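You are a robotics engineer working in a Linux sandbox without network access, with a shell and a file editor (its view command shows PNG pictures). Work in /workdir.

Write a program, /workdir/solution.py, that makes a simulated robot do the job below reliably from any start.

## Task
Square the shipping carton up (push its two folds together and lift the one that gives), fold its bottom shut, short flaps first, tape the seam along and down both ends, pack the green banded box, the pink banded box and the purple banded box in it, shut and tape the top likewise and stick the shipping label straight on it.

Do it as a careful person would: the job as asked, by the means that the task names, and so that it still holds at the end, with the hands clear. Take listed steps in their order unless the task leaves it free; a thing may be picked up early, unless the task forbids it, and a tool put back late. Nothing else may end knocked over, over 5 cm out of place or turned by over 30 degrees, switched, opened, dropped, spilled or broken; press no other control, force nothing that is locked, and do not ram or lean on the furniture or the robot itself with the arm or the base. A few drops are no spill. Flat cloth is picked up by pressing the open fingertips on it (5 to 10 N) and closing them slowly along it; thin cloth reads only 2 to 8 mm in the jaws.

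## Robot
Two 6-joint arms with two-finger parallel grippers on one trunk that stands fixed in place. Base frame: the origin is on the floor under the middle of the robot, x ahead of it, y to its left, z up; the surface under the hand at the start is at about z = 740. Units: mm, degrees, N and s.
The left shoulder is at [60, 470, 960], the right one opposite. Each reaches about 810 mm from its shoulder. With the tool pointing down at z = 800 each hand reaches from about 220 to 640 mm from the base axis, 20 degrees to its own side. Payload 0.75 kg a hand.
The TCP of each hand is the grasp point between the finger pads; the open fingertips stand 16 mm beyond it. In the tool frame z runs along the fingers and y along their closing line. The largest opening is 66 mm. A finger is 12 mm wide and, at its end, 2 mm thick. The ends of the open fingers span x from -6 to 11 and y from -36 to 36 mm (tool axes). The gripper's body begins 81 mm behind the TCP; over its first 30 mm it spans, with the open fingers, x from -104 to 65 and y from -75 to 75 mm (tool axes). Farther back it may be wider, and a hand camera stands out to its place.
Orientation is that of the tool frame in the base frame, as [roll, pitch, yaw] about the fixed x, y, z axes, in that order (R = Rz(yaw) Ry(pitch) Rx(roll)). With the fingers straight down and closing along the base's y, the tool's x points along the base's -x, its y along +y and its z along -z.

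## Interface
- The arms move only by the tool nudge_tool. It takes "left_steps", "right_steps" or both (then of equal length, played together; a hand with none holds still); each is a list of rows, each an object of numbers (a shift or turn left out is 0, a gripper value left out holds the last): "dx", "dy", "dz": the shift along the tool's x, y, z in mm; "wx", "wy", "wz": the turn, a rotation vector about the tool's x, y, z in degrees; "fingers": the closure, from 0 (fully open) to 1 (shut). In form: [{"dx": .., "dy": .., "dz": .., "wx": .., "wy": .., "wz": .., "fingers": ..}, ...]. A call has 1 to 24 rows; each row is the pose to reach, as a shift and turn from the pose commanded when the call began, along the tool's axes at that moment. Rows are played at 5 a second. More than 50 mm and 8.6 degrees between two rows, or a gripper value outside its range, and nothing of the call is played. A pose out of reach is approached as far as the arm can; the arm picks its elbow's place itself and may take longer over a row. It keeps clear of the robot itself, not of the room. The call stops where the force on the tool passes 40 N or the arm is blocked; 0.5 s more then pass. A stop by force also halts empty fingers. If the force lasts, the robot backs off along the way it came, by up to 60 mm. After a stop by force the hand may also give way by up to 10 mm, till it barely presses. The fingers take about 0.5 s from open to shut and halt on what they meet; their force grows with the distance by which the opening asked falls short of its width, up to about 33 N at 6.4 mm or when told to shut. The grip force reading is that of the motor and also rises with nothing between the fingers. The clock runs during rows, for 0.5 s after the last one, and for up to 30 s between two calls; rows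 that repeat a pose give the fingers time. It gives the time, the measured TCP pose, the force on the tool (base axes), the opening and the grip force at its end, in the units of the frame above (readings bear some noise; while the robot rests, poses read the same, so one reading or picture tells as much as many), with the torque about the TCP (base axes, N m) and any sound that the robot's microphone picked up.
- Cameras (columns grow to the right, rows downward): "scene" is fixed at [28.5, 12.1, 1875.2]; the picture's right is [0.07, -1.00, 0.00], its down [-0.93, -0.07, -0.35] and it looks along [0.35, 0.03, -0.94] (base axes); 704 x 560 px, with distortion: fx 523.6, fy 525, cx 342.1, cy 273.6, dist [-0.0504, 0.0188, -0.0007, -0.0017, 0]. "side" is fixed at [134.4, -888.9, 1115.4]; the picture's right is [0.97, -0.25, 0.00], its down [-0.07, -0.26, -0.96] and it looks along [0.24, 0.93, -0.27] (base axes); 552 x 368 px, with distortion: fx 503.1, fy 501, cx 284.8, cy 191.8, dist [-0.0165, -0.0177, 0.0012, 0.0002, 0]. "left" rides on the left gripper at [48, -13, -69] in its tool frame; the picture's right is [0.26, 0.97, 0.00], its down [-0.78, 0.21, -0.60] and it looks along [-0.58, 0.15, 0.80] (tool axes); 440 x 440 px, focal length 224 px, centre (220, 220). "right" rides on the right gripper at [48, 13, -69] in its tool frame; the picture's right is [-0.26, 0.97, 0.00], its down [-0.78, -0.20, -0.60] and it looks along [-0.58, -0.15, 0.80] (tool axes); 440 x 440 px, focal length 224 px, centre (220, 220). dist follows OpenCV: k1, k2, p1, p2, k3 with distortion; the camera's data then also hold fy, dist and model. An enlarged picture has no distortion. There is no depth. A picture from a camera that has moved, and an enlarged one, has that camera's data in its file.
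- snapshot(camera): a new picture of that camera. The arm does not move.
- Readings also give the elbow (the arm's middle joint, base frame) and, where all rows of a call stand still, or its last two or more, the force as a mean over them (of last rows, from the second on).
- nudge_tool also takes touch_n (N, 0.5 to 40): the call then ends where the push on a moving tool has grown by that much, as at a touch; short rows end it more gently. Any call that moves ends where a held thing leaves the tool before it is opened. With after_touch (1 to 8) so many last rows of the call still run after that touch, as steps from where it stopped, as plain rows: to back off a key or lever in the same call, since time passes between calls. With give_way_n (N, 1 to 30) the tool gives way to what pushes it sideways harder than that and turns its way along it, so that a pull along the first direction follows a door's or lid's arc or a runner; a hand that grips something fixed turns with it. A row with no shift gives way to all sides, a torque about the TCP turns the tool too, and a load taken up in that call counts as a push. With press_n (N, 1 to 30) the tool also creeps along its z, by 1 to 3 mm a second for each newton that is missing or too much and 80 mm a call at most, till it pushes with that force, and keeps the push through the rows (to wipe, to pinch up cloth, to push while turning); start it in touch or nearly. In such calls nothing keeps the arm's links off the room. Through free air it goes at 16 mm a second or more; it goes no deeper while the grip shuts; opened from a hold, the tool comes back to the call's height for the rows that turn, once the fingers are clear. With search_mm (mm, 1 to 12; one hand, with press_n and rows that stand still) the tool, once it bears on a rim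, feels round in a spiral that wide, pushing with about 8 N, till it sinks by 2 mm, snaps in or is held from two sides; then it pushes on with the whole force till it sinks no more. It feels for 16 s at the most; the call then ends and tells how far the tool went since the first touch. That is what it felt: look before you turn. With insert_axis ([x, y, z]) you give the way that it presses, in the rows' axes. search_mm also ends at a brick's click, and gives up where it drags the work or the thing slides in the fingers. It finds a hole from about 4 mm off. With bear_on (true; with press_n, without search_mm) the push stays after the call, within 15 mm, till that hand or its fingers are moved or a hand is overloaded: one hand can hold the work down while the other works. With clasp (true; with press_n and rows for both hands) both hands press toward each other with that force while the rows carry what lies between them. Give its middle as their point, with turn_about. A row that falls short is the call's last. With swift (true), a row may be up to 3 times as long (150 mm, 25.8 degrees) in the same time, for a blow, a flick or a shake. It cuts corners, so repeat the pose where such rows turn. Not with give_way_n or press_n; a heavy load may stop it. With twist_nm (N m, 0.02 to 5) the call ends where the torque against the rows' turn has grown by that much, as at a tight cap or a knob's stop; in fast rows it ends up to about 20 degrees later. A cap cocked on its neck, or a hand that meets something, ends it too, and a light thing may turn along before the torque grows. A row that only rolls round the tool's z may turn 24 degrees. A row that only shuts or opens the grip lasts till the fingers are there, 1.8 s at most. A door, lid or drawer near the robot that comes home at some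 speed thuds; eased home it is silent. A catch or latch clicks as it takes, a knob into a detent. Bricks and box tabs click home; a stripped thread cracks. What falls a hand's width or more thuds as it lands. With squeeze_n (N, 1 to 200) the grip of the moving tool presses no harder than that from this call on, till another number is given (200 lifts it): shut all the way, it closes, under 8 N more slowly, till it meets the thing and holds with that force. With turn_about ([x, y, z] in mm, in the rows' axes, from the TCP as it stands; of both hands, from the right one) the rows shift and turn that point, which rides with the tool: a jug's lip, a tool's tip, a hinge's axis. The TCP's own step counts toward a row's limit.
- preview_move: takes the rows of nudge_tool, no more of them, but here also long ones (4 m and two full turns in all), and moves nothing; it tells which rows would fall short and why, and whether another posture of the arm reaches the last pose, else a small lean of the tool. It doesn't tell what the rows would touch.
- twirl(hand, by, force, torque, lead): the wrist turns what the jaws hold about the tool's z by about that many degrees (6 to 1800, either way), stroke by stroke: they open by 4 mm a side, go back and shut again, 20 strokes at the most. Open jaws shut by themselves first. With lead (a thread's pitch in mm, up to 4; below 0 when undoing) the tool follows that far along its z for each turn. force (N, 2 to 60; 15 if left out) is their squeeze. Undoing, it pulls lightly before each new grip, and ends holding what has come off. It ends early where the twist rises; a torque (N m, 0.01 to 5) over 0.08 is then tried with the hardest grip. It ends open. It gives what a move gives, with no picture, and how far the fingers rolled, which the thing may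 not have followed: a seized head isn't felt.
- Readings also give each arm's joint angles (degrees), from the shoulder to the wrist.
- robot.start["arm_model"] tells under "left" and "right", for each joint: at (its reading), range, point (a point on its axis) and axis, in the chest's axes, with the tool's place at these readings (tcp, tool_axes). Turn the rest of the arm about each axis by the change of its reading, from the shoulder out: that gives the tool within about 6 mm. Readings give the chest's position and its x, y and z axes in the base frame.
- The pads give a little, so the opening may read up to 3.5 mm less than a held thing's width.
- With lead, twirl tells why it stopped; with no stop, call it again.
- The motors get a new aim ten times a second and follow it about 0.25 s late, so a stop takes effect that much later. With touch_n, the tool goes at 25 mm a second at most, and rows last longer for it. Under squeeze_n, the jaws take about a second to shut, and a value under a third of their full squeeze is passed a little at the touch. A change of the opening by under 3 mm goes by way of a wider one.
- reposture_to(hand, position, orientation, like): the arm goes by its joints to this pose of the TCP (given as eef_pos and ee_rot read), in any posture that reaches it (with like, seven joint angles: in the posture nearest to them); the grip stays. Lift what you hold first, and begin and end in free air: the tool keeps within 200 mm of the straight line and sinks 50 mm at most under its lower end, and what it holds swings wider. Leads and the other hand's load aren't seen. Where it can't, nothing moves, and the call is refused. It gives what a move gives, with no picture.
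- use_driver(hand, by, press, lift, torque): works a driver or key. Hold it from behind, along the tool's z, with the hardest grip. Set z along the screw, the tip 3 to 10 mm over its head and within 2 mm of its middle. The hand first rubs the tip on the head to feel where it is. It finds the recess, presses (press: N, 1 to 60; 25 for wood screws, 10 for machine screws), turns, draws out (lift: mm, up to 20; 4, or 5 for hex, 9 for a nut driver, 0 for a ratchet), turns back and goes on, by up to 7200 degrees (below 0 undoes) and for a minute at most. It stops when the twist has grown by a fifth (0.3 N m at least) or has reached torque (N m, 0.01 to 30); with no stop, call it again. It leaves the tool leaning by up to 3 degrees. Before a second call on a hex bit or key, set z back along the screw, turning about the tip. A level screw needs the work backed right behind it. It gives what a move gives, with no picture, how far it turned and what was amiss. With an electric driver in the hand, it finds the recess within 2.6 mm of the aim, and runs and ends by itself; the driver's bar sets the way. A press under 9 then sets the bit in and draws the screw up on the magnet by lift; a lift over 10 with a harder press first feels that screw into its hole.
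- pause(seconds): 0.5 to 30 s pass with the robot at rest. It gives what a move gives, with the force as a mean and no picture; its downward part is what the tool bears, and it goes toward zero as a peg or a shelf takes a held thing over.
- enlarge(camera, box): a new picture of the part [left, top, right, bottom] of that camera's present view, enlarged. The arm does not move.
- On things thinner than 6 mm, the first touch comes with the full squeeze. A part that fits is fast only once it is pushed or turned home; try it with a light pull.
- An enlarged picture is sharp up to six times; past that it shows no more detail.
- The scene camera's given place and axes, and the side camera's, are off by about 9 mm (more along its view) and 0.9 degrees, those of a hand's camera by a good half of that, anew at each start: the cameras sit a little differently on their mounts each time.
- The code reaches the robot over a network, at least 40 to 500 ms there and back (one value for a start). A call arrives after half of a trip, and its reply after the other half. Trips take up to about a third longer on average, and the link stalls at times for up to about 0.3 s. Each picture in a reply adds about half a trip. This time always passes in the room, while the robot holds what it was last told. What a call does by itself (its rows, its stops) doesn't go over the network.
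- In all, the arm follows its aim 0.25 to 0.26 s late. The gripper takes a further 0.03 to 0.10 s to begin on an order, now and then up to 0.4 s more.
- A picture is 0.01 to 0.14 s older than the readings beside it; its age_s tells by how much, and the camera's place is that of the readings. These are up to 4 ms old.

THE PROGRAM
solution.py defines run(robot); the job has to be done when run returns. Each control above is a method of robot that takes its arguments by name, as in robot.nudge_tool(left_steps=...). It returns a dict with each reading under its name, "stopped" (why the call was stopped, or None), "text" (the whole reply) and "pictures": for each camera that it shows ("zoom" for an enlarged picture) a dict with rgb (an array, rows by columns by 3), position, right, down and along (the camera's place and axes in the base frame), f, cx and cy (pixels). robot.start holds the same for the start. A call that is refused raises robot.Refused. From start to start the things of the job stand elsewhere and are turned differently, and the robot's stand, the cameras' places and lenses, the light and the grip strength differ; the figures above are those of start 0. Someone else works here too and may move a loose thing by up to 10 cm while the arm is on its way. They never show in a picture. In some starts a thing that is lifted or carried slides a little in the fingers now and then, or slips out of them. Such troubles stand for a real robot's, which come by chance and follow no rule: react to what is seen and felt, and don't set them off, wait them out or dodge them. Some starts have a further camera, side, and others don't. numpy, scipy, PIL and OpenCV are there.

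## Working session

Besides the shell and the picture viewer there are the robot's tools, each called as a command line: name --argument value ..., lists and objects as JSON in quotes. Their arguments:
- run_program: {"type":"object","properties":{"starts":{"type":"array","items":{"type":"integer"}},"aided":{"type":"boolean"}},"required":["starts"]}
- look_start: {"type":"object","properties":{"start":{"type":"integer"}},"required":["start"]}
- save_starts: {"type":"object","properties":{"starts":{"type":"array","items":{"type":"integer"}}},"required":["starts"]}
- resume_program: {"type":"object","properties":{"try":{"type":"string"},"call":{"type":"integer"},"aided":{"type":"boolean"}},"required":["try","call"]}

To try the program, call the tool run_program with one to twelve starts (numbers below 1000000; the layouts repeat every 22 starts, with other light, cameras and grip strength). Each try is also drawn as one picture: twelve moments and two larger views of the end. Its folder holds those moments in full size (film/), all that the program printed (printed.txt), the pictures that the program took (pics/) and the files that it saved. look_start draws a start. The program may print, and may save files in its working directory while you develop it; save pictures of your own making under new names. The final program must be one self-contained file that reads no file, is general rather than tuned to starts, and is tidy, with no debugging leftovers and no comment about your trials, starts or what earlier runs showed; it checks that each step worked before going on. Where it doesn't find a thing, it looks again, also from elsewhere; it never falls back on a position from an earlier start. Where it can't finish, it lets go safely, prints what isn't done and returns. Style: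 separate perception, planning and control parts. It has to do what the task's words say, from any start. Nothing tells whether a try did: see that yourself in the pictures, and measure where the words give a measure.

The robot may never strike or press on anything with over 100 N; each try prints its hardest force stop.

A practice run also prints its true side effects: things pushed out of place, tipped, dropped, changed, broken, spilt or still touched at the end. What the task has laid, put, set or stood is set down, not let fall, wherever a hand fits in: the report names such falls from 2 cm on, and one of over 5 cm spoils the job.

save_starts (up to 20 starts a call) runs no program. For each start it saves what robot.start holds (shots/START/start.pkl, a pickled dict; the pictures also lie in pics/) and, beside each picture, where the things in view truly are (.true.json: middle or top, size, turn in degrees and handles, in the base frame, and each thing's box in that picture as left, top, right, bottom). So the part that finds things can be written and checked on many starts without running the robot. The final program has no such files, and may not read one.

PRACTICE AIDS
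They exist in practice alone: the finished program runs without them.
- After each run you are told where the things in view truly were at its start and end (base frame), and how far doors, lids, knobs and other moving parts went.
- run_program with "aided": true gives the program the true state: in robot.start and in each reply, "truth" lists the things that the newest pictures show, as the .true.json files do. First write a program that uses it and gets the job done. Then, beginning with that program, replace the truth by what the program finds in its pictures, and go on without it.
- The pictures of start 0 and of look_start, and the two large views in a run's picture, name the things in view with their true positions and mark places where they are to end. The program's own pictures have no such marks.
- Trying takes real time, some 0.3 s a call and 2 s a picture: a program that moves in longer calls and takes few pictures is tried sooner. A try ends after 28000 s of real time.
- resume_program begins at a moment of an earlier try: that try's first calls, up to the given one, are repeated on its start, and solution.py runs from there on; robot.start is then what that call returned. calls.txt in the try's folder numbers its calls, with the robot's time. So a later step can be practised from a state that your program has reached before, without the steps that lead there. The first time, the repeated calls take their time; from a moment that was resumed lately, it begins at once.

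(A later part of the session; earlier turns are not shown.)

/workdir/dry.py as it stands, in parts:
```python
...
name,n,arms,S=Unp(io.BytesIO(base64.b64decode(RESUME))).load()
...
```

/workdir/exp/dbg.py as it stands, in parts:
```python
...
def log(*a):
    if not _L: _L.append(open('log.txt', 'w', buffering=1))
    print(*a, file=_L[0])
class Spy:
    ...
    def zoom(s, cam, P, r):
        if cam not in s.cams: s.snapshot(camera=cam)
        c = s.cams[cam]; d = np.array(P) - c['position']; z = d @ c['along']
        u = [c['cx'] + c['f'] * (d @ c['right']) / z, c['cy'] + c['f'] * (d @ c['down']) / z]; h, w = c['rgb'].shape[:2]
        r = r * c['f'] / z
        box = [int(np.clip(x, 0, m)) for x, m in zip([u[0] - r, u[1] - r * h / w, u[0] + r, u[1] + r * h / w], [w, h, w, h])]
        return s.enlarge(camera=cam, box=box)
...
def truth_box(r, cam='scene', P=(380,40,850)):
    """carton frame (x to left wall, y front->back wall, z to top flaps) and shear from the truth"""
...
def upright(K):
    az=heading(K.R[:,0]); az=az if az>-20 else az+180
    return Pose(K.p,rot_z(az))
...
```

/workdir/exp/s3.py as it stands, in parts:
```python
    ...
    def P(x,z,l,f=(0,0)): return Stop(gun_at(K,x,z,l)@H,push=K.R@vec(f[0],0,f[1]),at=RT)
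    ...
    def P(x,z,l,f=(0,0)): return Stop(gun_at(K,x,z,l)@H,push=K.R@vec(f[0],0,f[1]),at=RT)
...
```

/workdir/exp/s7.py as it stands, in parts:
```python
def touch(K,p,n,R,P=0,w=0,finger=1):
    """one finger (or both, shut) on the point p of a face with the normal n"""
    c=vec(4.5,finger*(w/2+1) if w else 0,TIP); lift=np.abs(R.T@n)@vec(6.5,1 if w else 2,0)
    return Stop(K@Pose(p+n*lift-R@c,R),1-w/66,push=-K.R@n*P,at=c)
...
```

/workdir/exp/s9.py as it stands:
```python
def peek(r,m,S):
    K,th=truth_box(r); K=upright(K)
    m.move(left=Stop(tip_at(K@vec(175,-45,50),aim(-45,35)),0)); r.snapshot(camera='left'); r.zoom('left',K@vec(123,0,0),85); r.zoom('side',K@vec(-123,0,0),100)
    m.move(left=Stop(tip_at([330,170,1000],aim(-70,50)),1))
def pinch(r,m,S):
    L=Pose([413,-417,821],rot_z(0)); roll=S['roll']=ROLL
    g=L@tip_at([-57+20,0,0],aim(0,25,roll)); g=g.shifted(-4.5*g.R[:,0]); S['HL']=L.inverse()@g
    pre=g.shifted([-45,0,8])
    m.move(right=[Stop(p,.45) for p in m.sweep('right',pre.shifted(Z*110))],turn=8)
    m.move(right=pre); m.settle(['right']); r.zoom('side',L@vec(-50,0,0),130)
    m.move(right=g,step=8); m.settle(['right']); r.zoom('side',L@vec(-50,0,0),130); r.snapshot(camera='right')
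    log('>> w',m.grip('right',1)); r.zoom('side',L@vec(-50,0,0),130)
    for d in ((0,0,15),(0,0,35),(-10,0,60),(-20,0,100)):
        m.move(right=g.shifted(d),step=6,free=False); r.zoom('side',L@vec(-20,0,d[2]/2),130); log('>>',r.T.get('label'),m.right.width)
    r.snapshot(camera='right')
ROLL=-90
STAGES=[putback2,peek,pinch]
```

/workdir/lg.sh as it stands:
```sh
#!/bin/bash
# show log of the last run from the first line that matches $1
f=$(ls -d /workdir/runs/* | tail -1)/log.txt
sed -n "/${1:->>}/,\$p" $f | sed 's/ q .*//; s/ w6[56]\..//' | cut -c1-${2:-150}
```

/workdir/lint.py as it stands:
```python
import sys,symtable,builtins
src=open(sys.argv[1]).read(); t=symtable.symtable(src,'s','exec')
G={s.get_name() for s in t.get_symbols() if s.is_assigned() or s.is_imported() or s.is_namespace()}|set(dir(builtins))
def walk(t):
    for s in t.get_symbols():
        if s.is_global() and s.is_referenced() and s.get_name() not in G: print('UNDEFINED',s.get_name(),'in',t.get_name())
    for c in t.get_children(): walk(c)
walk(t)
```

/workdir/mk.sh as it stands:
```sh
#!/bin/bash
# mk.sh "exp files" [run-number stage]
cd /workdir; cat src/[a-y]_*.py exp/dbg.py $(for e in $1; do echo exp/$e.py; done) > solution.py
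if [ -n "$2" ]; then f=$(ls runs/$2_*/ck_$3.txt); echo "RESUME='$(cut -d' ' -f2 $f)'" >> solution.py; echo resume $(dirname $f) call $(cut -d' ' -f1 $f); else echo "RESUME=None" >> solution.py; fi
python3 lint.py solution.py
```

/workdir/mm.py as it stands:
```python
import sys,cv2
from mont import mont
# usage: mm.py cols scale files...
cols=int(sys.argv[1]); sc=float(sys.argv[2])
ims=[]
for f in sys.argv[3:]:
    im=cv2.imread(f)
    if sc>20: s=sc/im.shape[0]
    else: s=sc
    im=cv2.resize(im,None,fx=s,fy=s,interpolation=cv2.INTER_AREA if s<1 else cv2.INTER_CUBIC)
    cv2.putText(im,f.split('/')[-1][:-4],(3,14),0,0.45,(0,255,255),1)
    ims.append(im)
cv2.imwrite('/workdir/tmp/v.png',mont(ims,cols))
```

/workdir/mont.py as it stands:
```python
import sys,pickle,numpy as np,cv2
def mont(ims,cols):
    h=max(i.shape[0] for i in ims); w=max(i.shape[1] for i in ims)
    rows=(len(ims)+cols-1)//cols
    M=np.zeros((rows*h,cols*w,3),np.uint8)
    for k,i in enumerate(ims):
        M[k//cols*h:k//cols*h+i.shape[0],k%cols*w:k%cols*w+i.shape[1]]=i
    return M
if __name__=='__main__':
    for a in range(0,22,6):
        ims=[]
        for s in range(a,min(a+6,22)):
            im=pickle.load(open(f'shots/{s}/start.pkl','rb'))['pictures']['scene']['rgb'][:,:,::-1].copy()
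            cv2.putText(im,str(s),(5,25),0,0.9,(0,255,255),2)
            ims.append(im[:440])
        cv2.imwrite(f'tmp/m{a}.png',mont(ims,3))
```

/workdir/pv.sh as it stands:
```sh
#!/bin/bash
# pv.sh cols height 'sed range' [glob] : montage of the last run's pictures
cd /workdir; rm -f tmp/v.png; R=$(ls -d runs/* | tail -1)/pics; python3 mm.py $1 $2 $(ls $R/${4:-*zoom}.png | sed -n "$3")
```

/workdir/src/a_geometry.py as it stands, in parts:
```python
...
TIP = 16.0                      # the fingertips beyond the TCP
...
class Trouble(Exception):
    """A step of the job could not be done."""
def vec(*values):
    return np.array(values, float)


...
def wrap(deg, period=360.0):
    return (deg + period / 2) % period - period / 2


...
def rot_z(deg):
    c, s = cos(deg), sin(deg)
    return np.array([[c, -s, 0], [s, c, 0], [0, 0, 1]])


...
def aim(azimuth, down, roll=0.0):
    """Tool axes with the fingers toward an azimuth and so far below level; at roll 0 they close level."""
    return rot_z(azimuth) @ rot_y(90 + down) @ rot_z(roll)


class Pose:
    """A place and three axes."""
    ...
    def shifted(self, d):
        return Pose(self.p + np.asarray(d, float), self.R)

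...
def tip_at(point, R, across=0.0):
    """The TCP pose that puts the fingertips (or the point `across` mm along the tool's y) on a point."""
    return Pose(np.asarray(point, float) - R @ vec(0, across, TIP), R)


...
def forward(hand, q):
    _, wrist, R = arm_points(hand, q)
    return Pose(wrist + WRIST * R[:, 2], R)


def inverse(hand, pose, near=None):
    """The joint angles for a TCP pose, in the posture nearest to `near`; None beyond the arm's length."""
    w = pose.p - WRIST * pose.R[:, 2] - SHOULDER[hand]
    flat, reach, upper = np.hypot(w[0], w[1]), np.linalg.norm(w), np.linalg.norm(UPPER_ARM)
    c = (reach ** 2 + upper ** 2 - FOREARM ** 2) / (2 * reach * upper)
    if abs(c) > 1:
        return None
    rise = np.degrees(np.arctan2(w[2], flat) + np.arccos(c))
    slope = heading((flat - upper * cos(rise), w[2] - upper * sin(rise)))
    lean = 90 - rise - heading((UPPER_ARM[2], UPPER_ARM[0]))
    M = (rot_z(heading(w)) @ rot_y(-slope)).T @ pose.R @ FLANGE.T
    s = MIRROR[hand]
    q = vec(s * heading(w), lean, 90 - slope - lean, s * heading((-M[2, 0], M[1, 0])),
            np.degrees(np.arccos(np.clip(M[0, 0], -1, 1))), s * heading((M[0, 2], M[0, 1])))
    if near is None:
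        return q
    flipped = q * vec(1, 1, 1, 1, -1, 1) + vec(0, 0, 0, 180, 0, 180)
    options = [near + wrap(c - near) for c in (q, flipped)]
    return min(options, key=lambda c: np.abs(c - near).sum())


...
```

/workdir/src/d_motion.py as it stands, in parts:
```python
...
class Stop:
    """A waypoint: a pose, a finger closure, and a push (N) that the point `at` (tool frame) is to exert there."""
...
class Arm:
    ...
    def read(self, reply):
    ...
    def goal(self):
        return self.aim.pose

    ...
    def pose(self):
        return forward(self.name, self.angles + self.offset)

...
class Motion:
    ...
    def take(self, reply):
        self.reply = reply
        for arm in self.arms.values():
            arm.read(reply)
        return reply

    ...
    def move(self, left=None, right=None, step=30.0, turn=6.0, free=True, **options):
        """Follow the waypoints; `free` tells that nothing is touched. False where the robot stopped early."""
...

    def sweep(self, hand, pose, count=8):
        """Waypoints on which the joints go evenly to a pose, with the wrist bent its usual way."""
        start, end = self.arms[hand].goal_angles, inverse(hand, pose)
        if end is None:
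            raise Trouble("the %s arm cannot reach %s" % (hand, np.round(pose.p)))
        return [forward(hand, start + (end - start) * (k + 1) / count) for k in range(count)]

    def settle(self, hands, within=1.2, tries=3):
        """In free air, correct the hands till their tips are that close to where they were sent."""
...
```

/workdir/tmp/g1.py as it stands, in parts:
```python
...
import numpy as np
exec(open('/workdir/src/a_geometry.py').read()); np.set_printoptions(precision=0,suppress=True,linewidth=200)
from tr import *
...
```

```bash
cd /workdir; python3 - <<'EOF'
s=open('src/d_motion.py').read()
s=s.replace('''    def sweep(self, hand, pose, count=8):
        """Waypoints on which the joints go evenly to a pose, with the wrist bent its usual way."""
        start, end = self.arms[hand].goal_angles, inverse(hand, pose)
        if end is None:
            raise Trouble("the %s arm cannot reach %s" % (hand, np.round(pose.p)))
''','''    def sweep(self, hand, pose, count=8, flipped=False):
        """Waypoints on which the joints go evenly to a pose, with the wrist bent its usual way or the other."""
        start, end = self.arms[hand].goal_angles, inverse(hand, pose)
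        if end is None:
            raise Trouble("the %s arm cannot reach %s" % (hand, np.round(pose.p)))
        if flipped:
            end = wrap(flip_wrist(end))
''')
open('src/d_motion.py','w').write(s)
s=open('src/a_geometry.py').read()
s=s.replace('''    flipped = q * vec(1, 1, 1, 1, -1, 1) + vec(0, 0, 0, 180, 0, 180)
    options = [near + wrap(c - near) for c in (q, flipped)]''','''    options = [near + wrap(c - near) for c in (q, flip_wrist(q))]''')
s=s.replace('''def inverse(hand, pose, near=None):''','''def flip_wrist(q):
    return q * vec(1, 1, 1, 1, -1, 1) + vec(0, 0, 0, 180, 0, 180)


def inverse(hand, pose, near=None):''')
open('src/a_geometry.py','w').write(s)
s=open('exp/s9.py').read()
s=s.replace("aim(0,25,roll)","aim(0,32,roll)").replace("m.sweep('right',pre.shifted(Z*110))]","m.sweep('right',pre.shifted([20,0,60]),8,True)]").replace("ROLL=-90","ROLL=90").replace("[-45,0,8]","[-35,0,8]")
s=s.replace("aim(-45,35)","aim(-55,45)")
open('exp/s9.py','w').write(s)
EOF
./mk.sh "s1 s2 s3 s4 s5 s6 s7 s8 s9" 047 putback2; python3 dry.py "{k:Pose([350,-35,806.5],rot_z(143)) for k in ('peek','pinch')}" 2>&1 | tail -2
```

```text
resume runs/047_start14 call 380
peek margin/reach/q5 {'left': array([ 37., 347.,   2.])}
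pinch margin/reach/q5 {'right': array([  8., 275.,   0.])}
```

resume_program --try "047_start14" --call 380 --aided true

```text
start 14: the program ran to its end; ended at 976 s after 31 calls; force stops 0; side effects: parcel label is still touched; picture: runs/048_start14/film.png
truly, at the start (base frame, mm): shipping carton middle [378.0, 113.0, 742.0], turned -90.0 degrees; green banded box middle [517.0, 448.0, 800.0], turned 81.0 degrees; shipping carton inside top [319.0, 113.0, 826.0], turned -90.0 degrees; pink banded box middle [418.0, 461.0, 800.0], turned 83.0 degrees; purple banded box middle [319.0, 473.0, 800.0], turned 85.0 degrees; shipping label middle [413.0, -417.0, 821.0], turned -90.0 degrees; shipping carton back bottom flap middle [271.0, -52.0, 751.0], turned to 0.0 degrees (shut 90.0, open 0.0); shipping carton back wall middle [378.0, -52.0, 751.0], turned to 178.0 degrees (shut 90.0, open 0.0); shipping carton right bottom flap middle [275.0, -90.0, 745.0], turned to -0.0 degrees (shut 90.0, open 0.0); shipping carton front bottom flap middle [271.0, 113.0, 742.0], turned to 0.0 degrees (shut 90.0, open 0.0); goods board middle [418.0, 461.0, 743.0], turned 83.0 degrees; shipping carton left bottom flap middle [275.0, 151.0, 749.0], turned to 0.0 degrees (shut 90.0, open 0.0); shipping carton right wall middle [378.0, -90.0, 745.0], turned to 2.0 degrees (shut 90.0, open 0.0); shipping carton left wall middle [378.0, 150.0, 749.0], turned to 2.0 degrees (shut 90.0, open 0.0); shipping carton back top flap middle [485.0, -52.0, 751.0], turned to 0.0 degrees (shut 90.0, open 0.0); shipping carton front top flap middle [485.0, 113.0, 742.0], turned to 0.0 degrees (shut 90.0, open 0.0)
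truly, at the end (base frame, mm): shipping carton middle [400.0, 35.0, 806.0], turned -37.0 degrees; shipping label middle [378.0, -414.0, 896.0], turned -90.0 degrees; shipping carton left top flap middle [288.0, 15.0, 867.0], turned to 90.0 degrees (shut 90.0, open 0.0); shipping carton left wall middle [254.0, 39.0, 806.0], turned to 88.2 degrees (shut 90.0, open 0.0); shipping carton front top flap middle [375.0, 1.0, 871.0], turned to 90.3 degrees (shut 90.0, open 0.0); label feeder middle [439.0, -417.0, 783.0], turned -90.0 degrees; shipping carton left bottom flap middle [288.0, 15.0, 745.0], turned to 89.7 degrees (shut 90.0, open 0.0); shipping carton back top flap middle [328.0, -70.0, 871.0], turned to 90.1 degrees (shut 90.0, open 0.0); tape gun board middle [428.0, -347.0, 743.0], turned -90.0 degrees; red tape gun middle [419.0, -261.0, 775.0], turned 5.0 degrees; shipping carton back wall middle [303.0, -103.0, 806.0], turned to 91.8 degrees (shut 90.0, open 0.0); shipping carton right top flap middle [415.0, -83.0, 867.0], turned to 90.0 degrees (shut 90.0, open 0.0); shipping carton right wall middle [449.0, -107.0, 806.0], turned to 88.2 degrees (shut 90.0, open 0.0); goods board middle [418.0, 461.0, 743.0], turned 83.0 degrees
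truly, parts that move: shipping carton back bottom flap turns from 90 (shut) to 0 (open) degrees: 0 at the start, 0 to 0 on the way, 0 at the end; shipping carton back wall turns from 90 (shut) to 0 (open) degrees: 178 at the start, 91.8 to 178 on the way, 91.8 at the end; shipping carton right bottom flap turns from 90 (shut) to 0 (open) degrees: -0 at the start, -0 to 89.8 on the way, 89.7 at the end; shipping carton front bottom flap turns from 90 (shut) to 0 (open) degrees: 0 at the start, 0 to 0 on the way, 0 at the end; shipping carton left bottom flap turns from 90 (shut) to 0 (open) degrees: 0 at the start, 0 to 89.7 on the way, 89.7 at the end; shipping carton right wall turns from 90 (shut) to 0 (open) degrees: 2 at the start, 2 to 88.2 on the way, 88.2 at the end; shipping carton left wall turns from 90 (shut) to 0 (open) degrees: 2 at the start, 2 to 88.2 on the way, 88.2 at the end; shipping carton back top flap turns from 90 (shut) to 0 (open) degrees: 0 at the start, 0 to 90.3 on the way, 90.1 at the end
```

```bash
cd /workdir; ./lg.sh '>>' 200 | sed 's/x_z.*th [0-9]*//; s/..B=90 //g'; python3 mm.py 4 340 $(ls runs/048*/pics/*.png | grep -v "scene\|side" | sed -n '2,20p')
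```

```text
>> ==== peek
#382 >> box [351.5 -34.1 806.2] az 143.2  baT=90 frT=90 leT=90 riT=90
  #383 t946 l tip 238 107 856 err 26.3 18.0 36.9 r4.5 F 1 -1 4
     !! ["left hand out of reach, approached as far as the arm can: row 6 (row 6: the arm can't take that pose from this posture; short by 26.0 mm and 2.0 degrees)"]
  #388 t947 l tip 330 170 1000 err -66.4 -44.0 -108.9 r10.5 F 2 -1 1 w0.1
     !! ["left hand out of reach, approached as far as the arm can: row 1 (row 1: the arm can't take that pose from this posture; short by 31.0 mm and 2.0 degrees)"]
>> checkpoint peek 388
>> ==== pinch
  #389 t953 r tip 344 -301 884 err -1.0 4.8 4.2 r9.8 F 6 7 -1 w36.6
     !! ["right hand out of reach, approached as far as the arm can: row 23 (row 23: the arm can't take that pose from this posture; short by 1.0 mm and 3.0 degrees)"]
  #390 t956 r tip 361 -422 889 err -11.3 107.8 -3.2 r90.5 F 7 5 -3 w36.6
     !! ['right hand out of reach, approached as far as the arm can: row 4 (row 4: joint 4 at its end (1 is at the shoulder); short by 2.0 mm and 6.0 degrees)']
  #391 t960 r tip 341 -422 829 err 1.3 1.1 -2.1 r0.2 F 3 2 5 w36.6
  #392 t961 r tip 341 -422 829 err 2.0 -0.2 0.7 r0.2 F 4 1 -10 w36.6
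  #393 t962 r tip 341 -422 829 err -0.3 -0.1 -0.4 r0.2 F 5 -1 5 w36.6
  #395 t964 r tip 376 -422 821 err 1.6 -0.5 1.0 r0.2 F -6 -1 5 w36.6
  #396 t965 r tip 376 -422 821 err -0.3 -1.6 -0.7 r0.4 F 3 1 0 w36.6
  #397 t966 r tip 376 -422 821 err 2.6 -0.3 2.4 r0.4 F -3 -3 -8 w36.6
  #398 t967 r tip 376 -422 821 err -0.4 0.9 -1.0 r0.5 F 4 2 6 w36.6
>> w 2.5
  #403 t970 r tip 376 -422 836 err -0.4 -0.2 0.5 r0.2 F 6 2 -10 w0.1
>> {'name': 'shipping label', 'centre': [413.0, -419.0, 833.0], 'size': [76.0, 114.0, 0.0], 'yaw': -91.0, 'tilt': 5, 'foot_top_z': [821.0, 845.0]} 0.1
  #405 t972 r tip 376 -422 856 err -1.2 2.0 0.1 r0.6 F -3 0 -8 w0.1
>> {'name': 'shipping label', 'centre': [410.0, -417.0, 843.0], 'size': [76.0, 114.0, 0.0], 'yaw': -90.0, 'tilt': 23, 'foot_top_z': [821.0, 866.0]} 0.1
  #407 t974 r tip 366 -422 881 err -2.7 2.0 0.2 r0.6 F 5 5 -5 w0.1
>> {'name': 'shipping label', 'centre': [391.0, -416.0, 856.0], 'size': [76.0, 114.0, 0.0], 'yaw': -90.0, 'tilt': 41, 'foot_top_z': [821.0, 892.0]} 0.1
  #409 t976 r tip 356 -422 921 err -2.7 3.8 0.8 r1.0 F -2 1 -6 w0.1
>> {'name': 'shipping label', 'centre': [378.0, -414.0, 896.0], 'size': [76.0, 114.0, 0.0], 'yaw': -90.0, 'tilt': 44, 'foot_top_z': [858.0, 933.0]} 0.1
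>> checkpoint pinch 411
```

View /workdir/tmp/v.png

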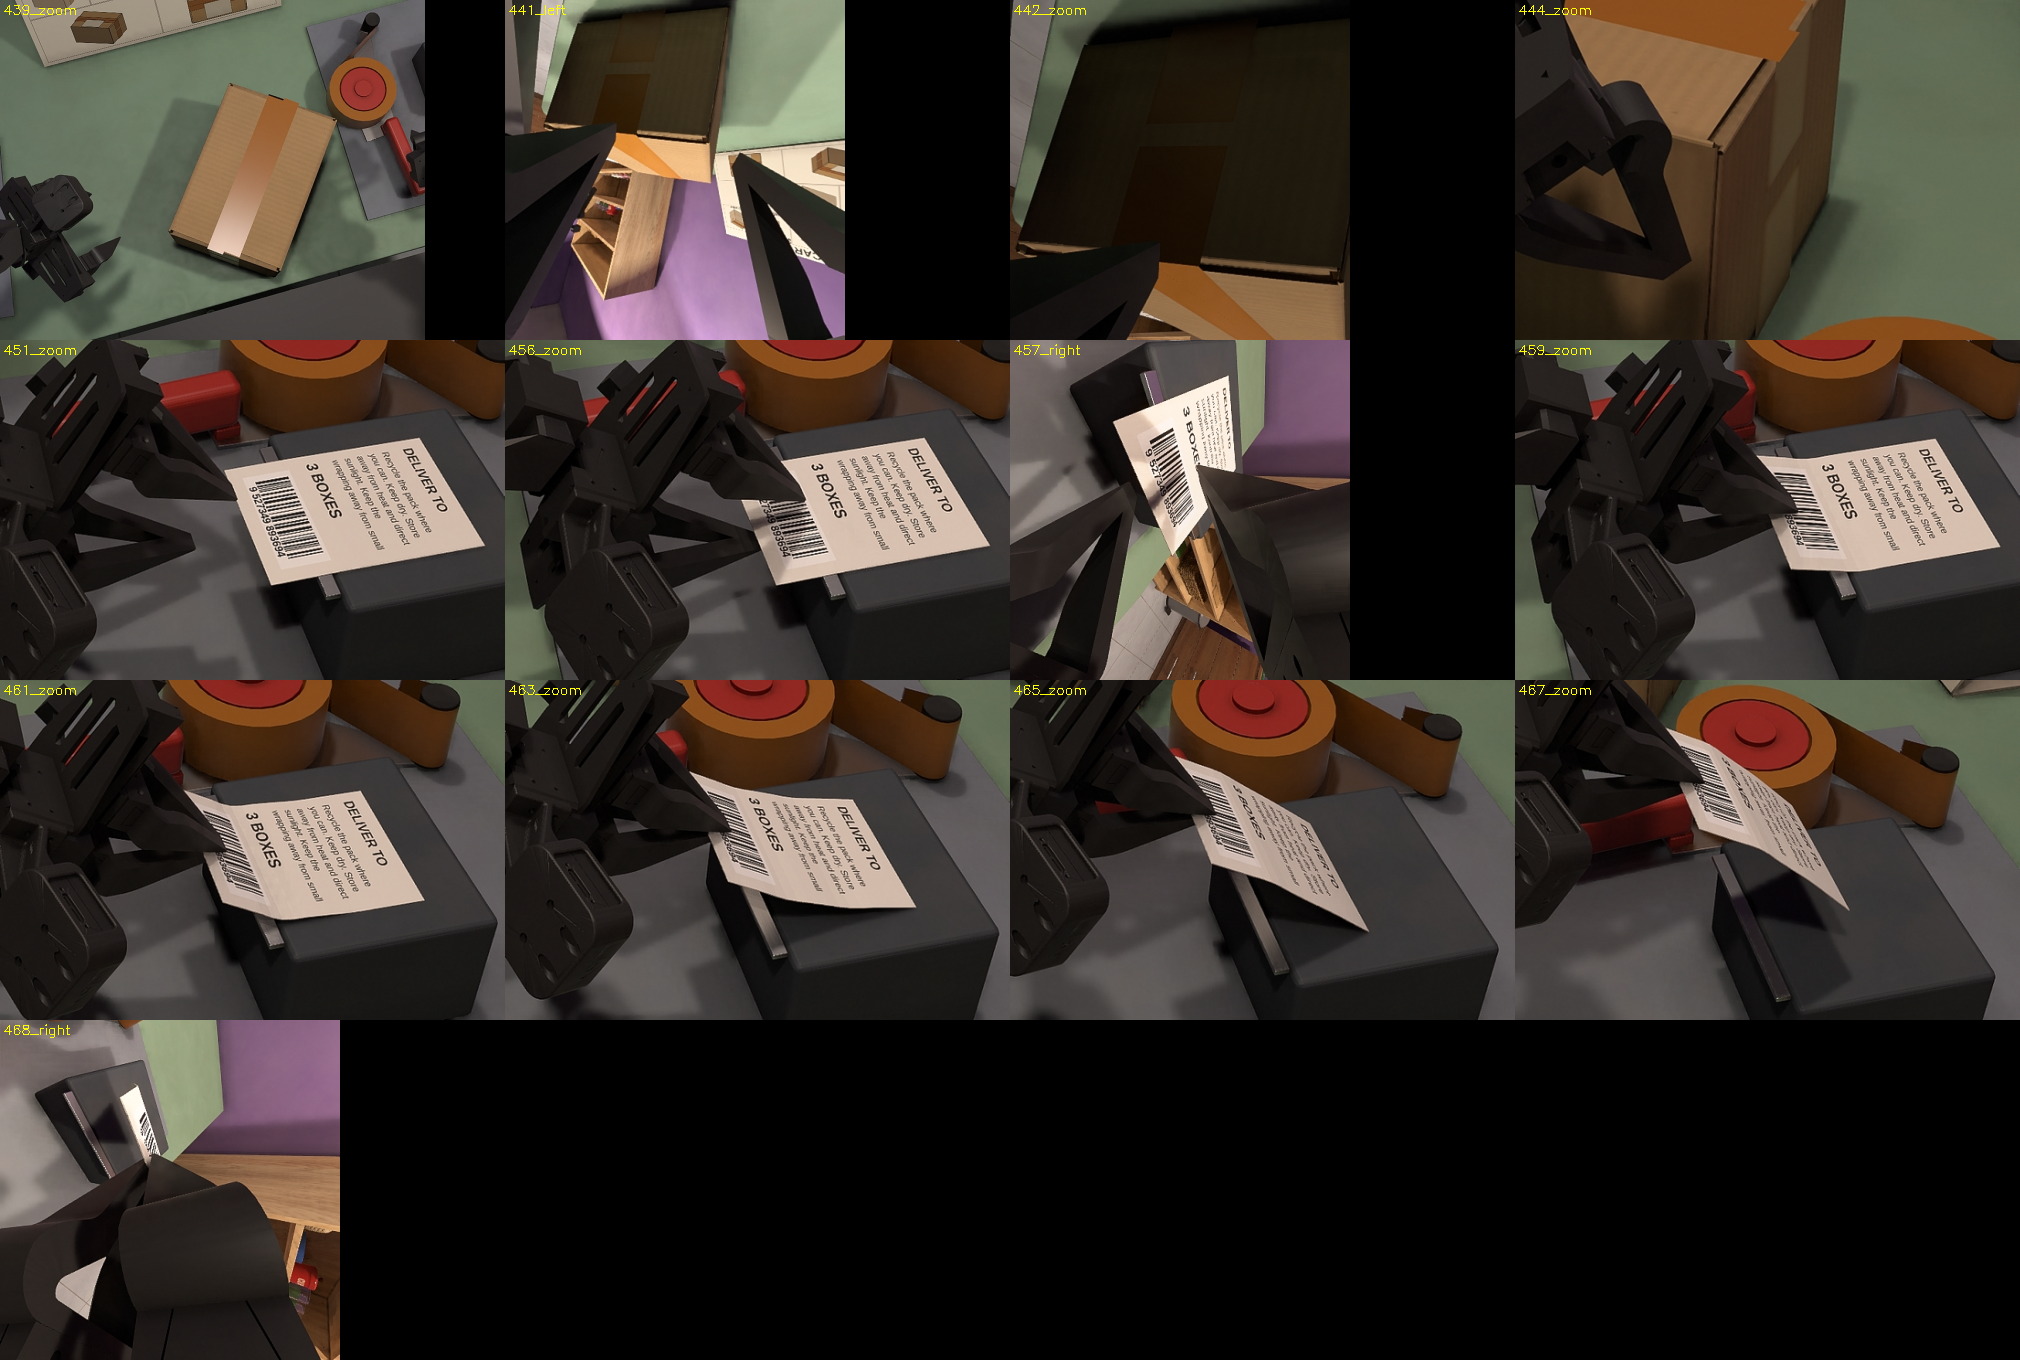

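```bash
cd /workdir; grep "#38[89]\|#39[01]\|#409" runs/048*/log.txt | cut -c1-140
cat >> exp/s9.py <<'EOF'
def swing(r,m,hand,pose,flipped=False):
    a=m.arms[hand]; q=inverse(hand,pose); q=wrap(flip_wrist(q)) if flipped else q
    c=q-a.offset; P=forward(hand,c); rpy=Rotation.from_matrix(P.R).as_euler('xyz',degrees=True)
    rep=m.take(r.reposture_to(hand=hand,position=list(map(float,P.p)),orientation=list(map(float,rpy)),like=list(map(float,np.insert(c,2,0)))))
    log('>> swing',hand,rep['time'],a.angles-c,[l[:200] for l in rep['text'].split('\n') if not l.startswith(('time','left_','right_','chest','truth'))])
    a.way=np.sign(c-a.command_angles); a.command,a.command_angles,a.aim,a.goal_angles=P,c,Stop(pose),q
def stick(r,m,S):
    swing(r,m,'left',tip_at([330,170,1000],aim(-70,70)))
    K,th=truth_box(r); K=upright(K); T=K@Pose([0,42,66.3]); mid=T.p
    def at(x,z,pitch=32,w=0):
        R=aim(0,pitch,90); return Stop(T@Pose(vec(x,0,z)-R@vec(4.5,0,TIP),R),1-w/66)
    m.move(right=m.right.goal.shifted([20,0,60]))
    swing(r,m,'right',at(-10,110).pose)
    m.move(right=at(-8,80)); m.settle(['right']); r.zoom('side',mid+Z*30,130); log('>>',r.T.get('label'))
    for x,z,p in ((-7,58,32),(-18,42,30),(-30,22,27),(-35,8,25)):
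        m.move(right=at(x,z,p),step=5,free=False); r.zoom('side',mid+Z*30,130); log('>>',r.T.get('label'))
    dab=lambda x,gap,P=0: Stop(touch(T,vec(x,0,gap),Z,aim(165,60),P).pose,.45,push=-Z*P)
    m.move(left=dab(35,40)); m.move(left=[dab(35,0),dab(35,0,6)],step=8,free=False)
    m.move(left=[dab(35,10),dab(8,10),dab(8,0),dab(8,0,8)],step=8,free=False); r.zoom('side',mid+Z*30,130); log('>>',r.T.get('label'))
    m.move(right=[at(-35,12,25,8),at(-35,16,25,16)],step=3,free=False); r.zoom('side',mid+Z*30,130)
    for x in (-45,-60,-90):
        m.move(right=at(x,16,25,16),step=4,free=False); r.zoom('side',mid+Z*30,130); log('>>',r.T.get('label'))
    m.move(right=at(-160,80,25,16))
    for x in (-20,-45):
        m.move(left=[dab(x+28,0,0),dab(x+28,14),dab(x,14),dab(x,0),dab(x,0,6)],step=8,free=False)
    m.move(left=[dab(-45,0),dab(-45,40),dab(100,100)],step=15,free=False); r.zoom('side',mid+Z*30,130); r.zoom('scene',mid,150); log('>>',r.T.get('label'),T.p); truth_box(r)
STAGES=[putback2,peek,pinch,stick]
EOF
./mk.sh "s1 s2 s3 s4 s5 s6 s7 s8 s9" 048 pinch; python3 - <<'EOF'
import numpy as np
exec(open('/workdir/src/a_geometry.py').read()); np.set_printoptions(precision=0,suppress=True)
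K=Pose([350,-35,806],rot_z(143))
print([inverse('left',P) for P in (tip_at([330,170,1000],aim(-70,70)),K@tip_at([35,42,70],aim(165,60)),K@tip_at([-45,42,70],aim(165,60)),K@tip_at([100,42,170],aim(165,60)))])
print([inverse('right',K@tip_at(p,aim(0,25,90))) for p in ([-35,42,74],[-160,42,146])])
EOF
```

```text
  #388 t947 l tip 330 170 1000 err -66.4 -44.0 -108.9 r10.5 F 2 -1 1 w0.1 q 59 -3 139 3 2 -1
  #389 t953 r tip 344 -301 884 err -1.0 4.8 4.2 r9.8 F 6 7 -1 w36.6 q 31 -15 152 34 1 -36
  #390 t956 r tip 361 -422 889 err -11.3 107.8 -3.2 r90.5 F 7 5 -3 w36.6 q 27 -14 155 -6 -7 29
  #391 t960 r tip 341 -422 829 err 1.3 1.1 -2.1 r0.2 F 3 2 5 w36.6 q 26 12 169 28 -57 93
  #409 t976 r tip 356 -422 921 err -2.7 3.8 0.8 r1.0 F -2 1 -6 w0.1 q 23 -27 164 60 -21 49
resume runs/048_start14 call 411
[array([ 43.,  -3., 105.,  10.,  61., -30.]), array([ 69.,  28.,  88., -14.,  36.,  26.]), array([64., 42., 63., -8., 45., 16.]), array([ 73.,  12.,  93., -14.,  48.,  28.])]
[array([ 30.,  47.,  73.,  57.,  95., -37.]), array([ 19.,  56.,  41.,  57., 117., -23.])]
```

```bash
cd /workdir; sed -i 's/m.move(right=at(-160,80,25,16))/m.move(right=Stop(at(-90,30,35,16).pose.shifted([0,-90,70])))/' exp/s9.py; ./mk.sh "s1 s2 s3 s4 s5 s6 s7 s8 s9" 048 pinch
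```

```text
resume runs/048_start14 call 411
```

resume_program --try "048_start14" --call 411 --aided true

```text
start 14: the program crashed; ended at 980 s after 5 calls; force stops 0; side effects: parcel label is still touched; picture: runs/049_start14/film.png
truly, at the start (base frame, mm): shipping carton middle [378.0, 113.0, 742.0], turned -90.0 degrees; green banded box middle [517.0, 448.0, 800.0], turned 81.0 degrees; shipping carton inside top [319.0, 113.0, 826.0], turned -90.0 degrees; pink banded box middle [418.0, 461.0, 800.0], turned 83.0 degrees; purple banded box middle [319.0, 473.0, 800.0], turned 85.0 degrees; shipping label middle [413.0, -417.0, 821.0], turned -90.0 degrees; shipping carton back bottom flap middle [271.0, -52.0, 751.0], turned to 0.0 degrees (shut 90.0, open 0.0); shipping carton back wall middle [378.0, -52.0, 751.0], turned to 178.0 degrees (shut 90.0, open 0.0); shipping carton right bottom flap middle [275.0, -90.0, 745.0], turned to -0.0 degrees (shut 90.0, open 0.0); shipping carton front bottom flap middle [271.0, 113.0, 742.0], turned to 0.0 degrees (shut 90.0, open 0.0); goods board middle [418.0, 461.0, 743.0], turned 83.0 degrees; shipping carton left bottom flap middle [275.0, 151.0, 749.0], turned to 0.0 degrees (shut 90.0, open 0.0); shipping carton right wall middle [378.0, -90.0, 745.0], turned to 2.0 degrees (shut 90.0, open 0.0); shipping carton left wall middle [378.0, 150.0, 749.0], turned to 2.0 degrees (shut 90.0, open 0.0); shipping carton back top flap middle [485.0, -52.0, 751.0], turned to 0.0 degrees (shut 90.0, open 0.0); shipping carton front top flap middle [485.0, 113.0, 742.0], turned to 0.0 degrees (shut 90.0, open 0.0)
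truly, at the end (base frame, mm): shipping carton middle [400.0, 35.0, 806.0], turned -37.0 degrees; shipping label middle [399.0, -411.0, 960.0], turned -90.0 degrees; shipping carton left top flap middle [288.0, 15.0, 867.0], turned to 90.0 degrees (shut 90.0, open 0.0); shipping carton front top flap middle [375.0, 1.0, 871.0], turned to 90.3 degrees (shut 90.0, open 0.0); label feeder middle [439.0, -417.0, 783.0], turned -90.0 degrees; shipping carton left wall middle [254.0, 39.0, 806.0], turned to 88.2 degrees (shut 90.0, open 0.0); tape gun board middle [428.0, -347.0, 743.0], turned -90.0 degrees; shipping carton back top flap middle [328.0, -70.0, 871.0], turned to 90.1 degrees (shut 90.0, open 0.0); red tape gun middle [419.0, -261.0, 775.0], turned 5.0 degrees; shipping carton right top flap middle [415.0, -83.0, 867.0], turned to 90.0 degrees (shut 90.0, open 0.0); shipping carton back wall middle [303.0, -103.0, 806.0], turned to 91.8 degrees (shut 90.0, open 0.0); shipping carton right wall middle [449.0, -107.0, 806.0], turned to 88.2 degrees (shut 90.0, open 0.0); goods board middle [418.0, 461.0, 743.0], turned 83.0 degrees
truly, parts that move: shipping carton back bottom flap turns from 90 (shut) to 0 (open) degrees: 0 at the start, 0 to 0 on the way, 0 at the end; shipping carton back wall turns from 90 (shut) to 0 (open) degrees: 178 at the start, 91.8 to 178 on the way, 91.8 at the end; shipping carton right bottom flap turns from 90 (shut) to 0 (open) degrees: -0 at the start, -0 to -0 on the way, -0 at the end; shipping carton front bottom flap turns from 90 (shut) to 0 (open) degrees: 0 at the start, 0 to 0 on the way, 0 at the end; shipping carton left bottom flap turns from 90 (shut) to 0 (open) degrees: 0 at the start, 0 to 0 on the way,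 0 at the end; shipping carton right wall turns from 90 (shut) to 0 (open) degrees: 2 at the start, 2 to 88.2 on the way, 88.2 at the end; shipping carton left wall turns from 90 (shut) to 0 (open) degrees: 2 at the start, 2 to 88.2 on the way, 88.2 at the end; shipping carton back top flap turns from 90 (shut) to 0 (open) degrees: 0 at the start, 0 to 90.1 on the way, 90.1 at the end
Traceback (most recent call last):
  File "solution.py", line 441, in run
    try: f(r,m,S)
         ~^^^^^^^
  File "solution.py", line 854, in stick
    swing(r,m,'right',at(-10,110).pose)
    ~~~~~^^^^^^^^^^^^^^^^^^^^^^^^^^^^^^
  File "solution.py", line 845, in swing
    rep=m.take(r.reposture_to(hand=hand,position=list(map(float,P.p)),orientation=list(map(float,rpy)),like=list(map(float,np.insert(c,2,0)))))
               ~~~~~~~~~~~~~~^^^^^^^^^^^^^^^^^^^^^^^^^^^^^^^^^^^^^^^^^^^^^^^^^^^^^^^^^^^^^^^^^^^^^^^^^^^^^^^^^^^^^^^^^^^^^^^^^^^^^^^^^^^^^^^^^
  File "solution.py", line 366, in g
    return s.note(f(**kw))
                  ~^^^^^^
Refused: it found no way there; nothing moved
```

```bash
cd /workdir; ./lg.sh '>>' 230 | sed 's/x_z.*th [0-9]*//; s/..B=90 //g; s/.name.: .shipping label., //; s/.size.: .76.0, 114.0, 0.0., //'; ./pv.sh 4 340 '2,20p'
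```

```text
>> ==== stick
>> swing left 978.1 [ 0.2  0.2  0.9 -0.2 -0.1  0.2] []
#414 >> box [351.5 -34.1 806.2] az 143.2  baT=90 frT=90 leT=90 riT=90
  #415 t980 r tip 376 -422 981 err -3.1 6.3 3.1 r1.6 F -1 0 -4 w0.1Traceback (most recent call last):
  File "/workdir/mm.py", line 13, in <module>
    cv2.imwrite('/workdir/tmp/v.png',mont(ims,cols))
                                     ~~~~^^^^^^^^^^
  File "/workdir/mont.py", line 3, in mont
    h=max(i.shape[0] for i in ims); w=max(i.shape[1] for i in ims)
ValueError: max() iterable argument is empty
```

View /workdir/tmp/v.png

```text
The path /workdir/tmp/v.png does not exist. Please provide a valid path.
```

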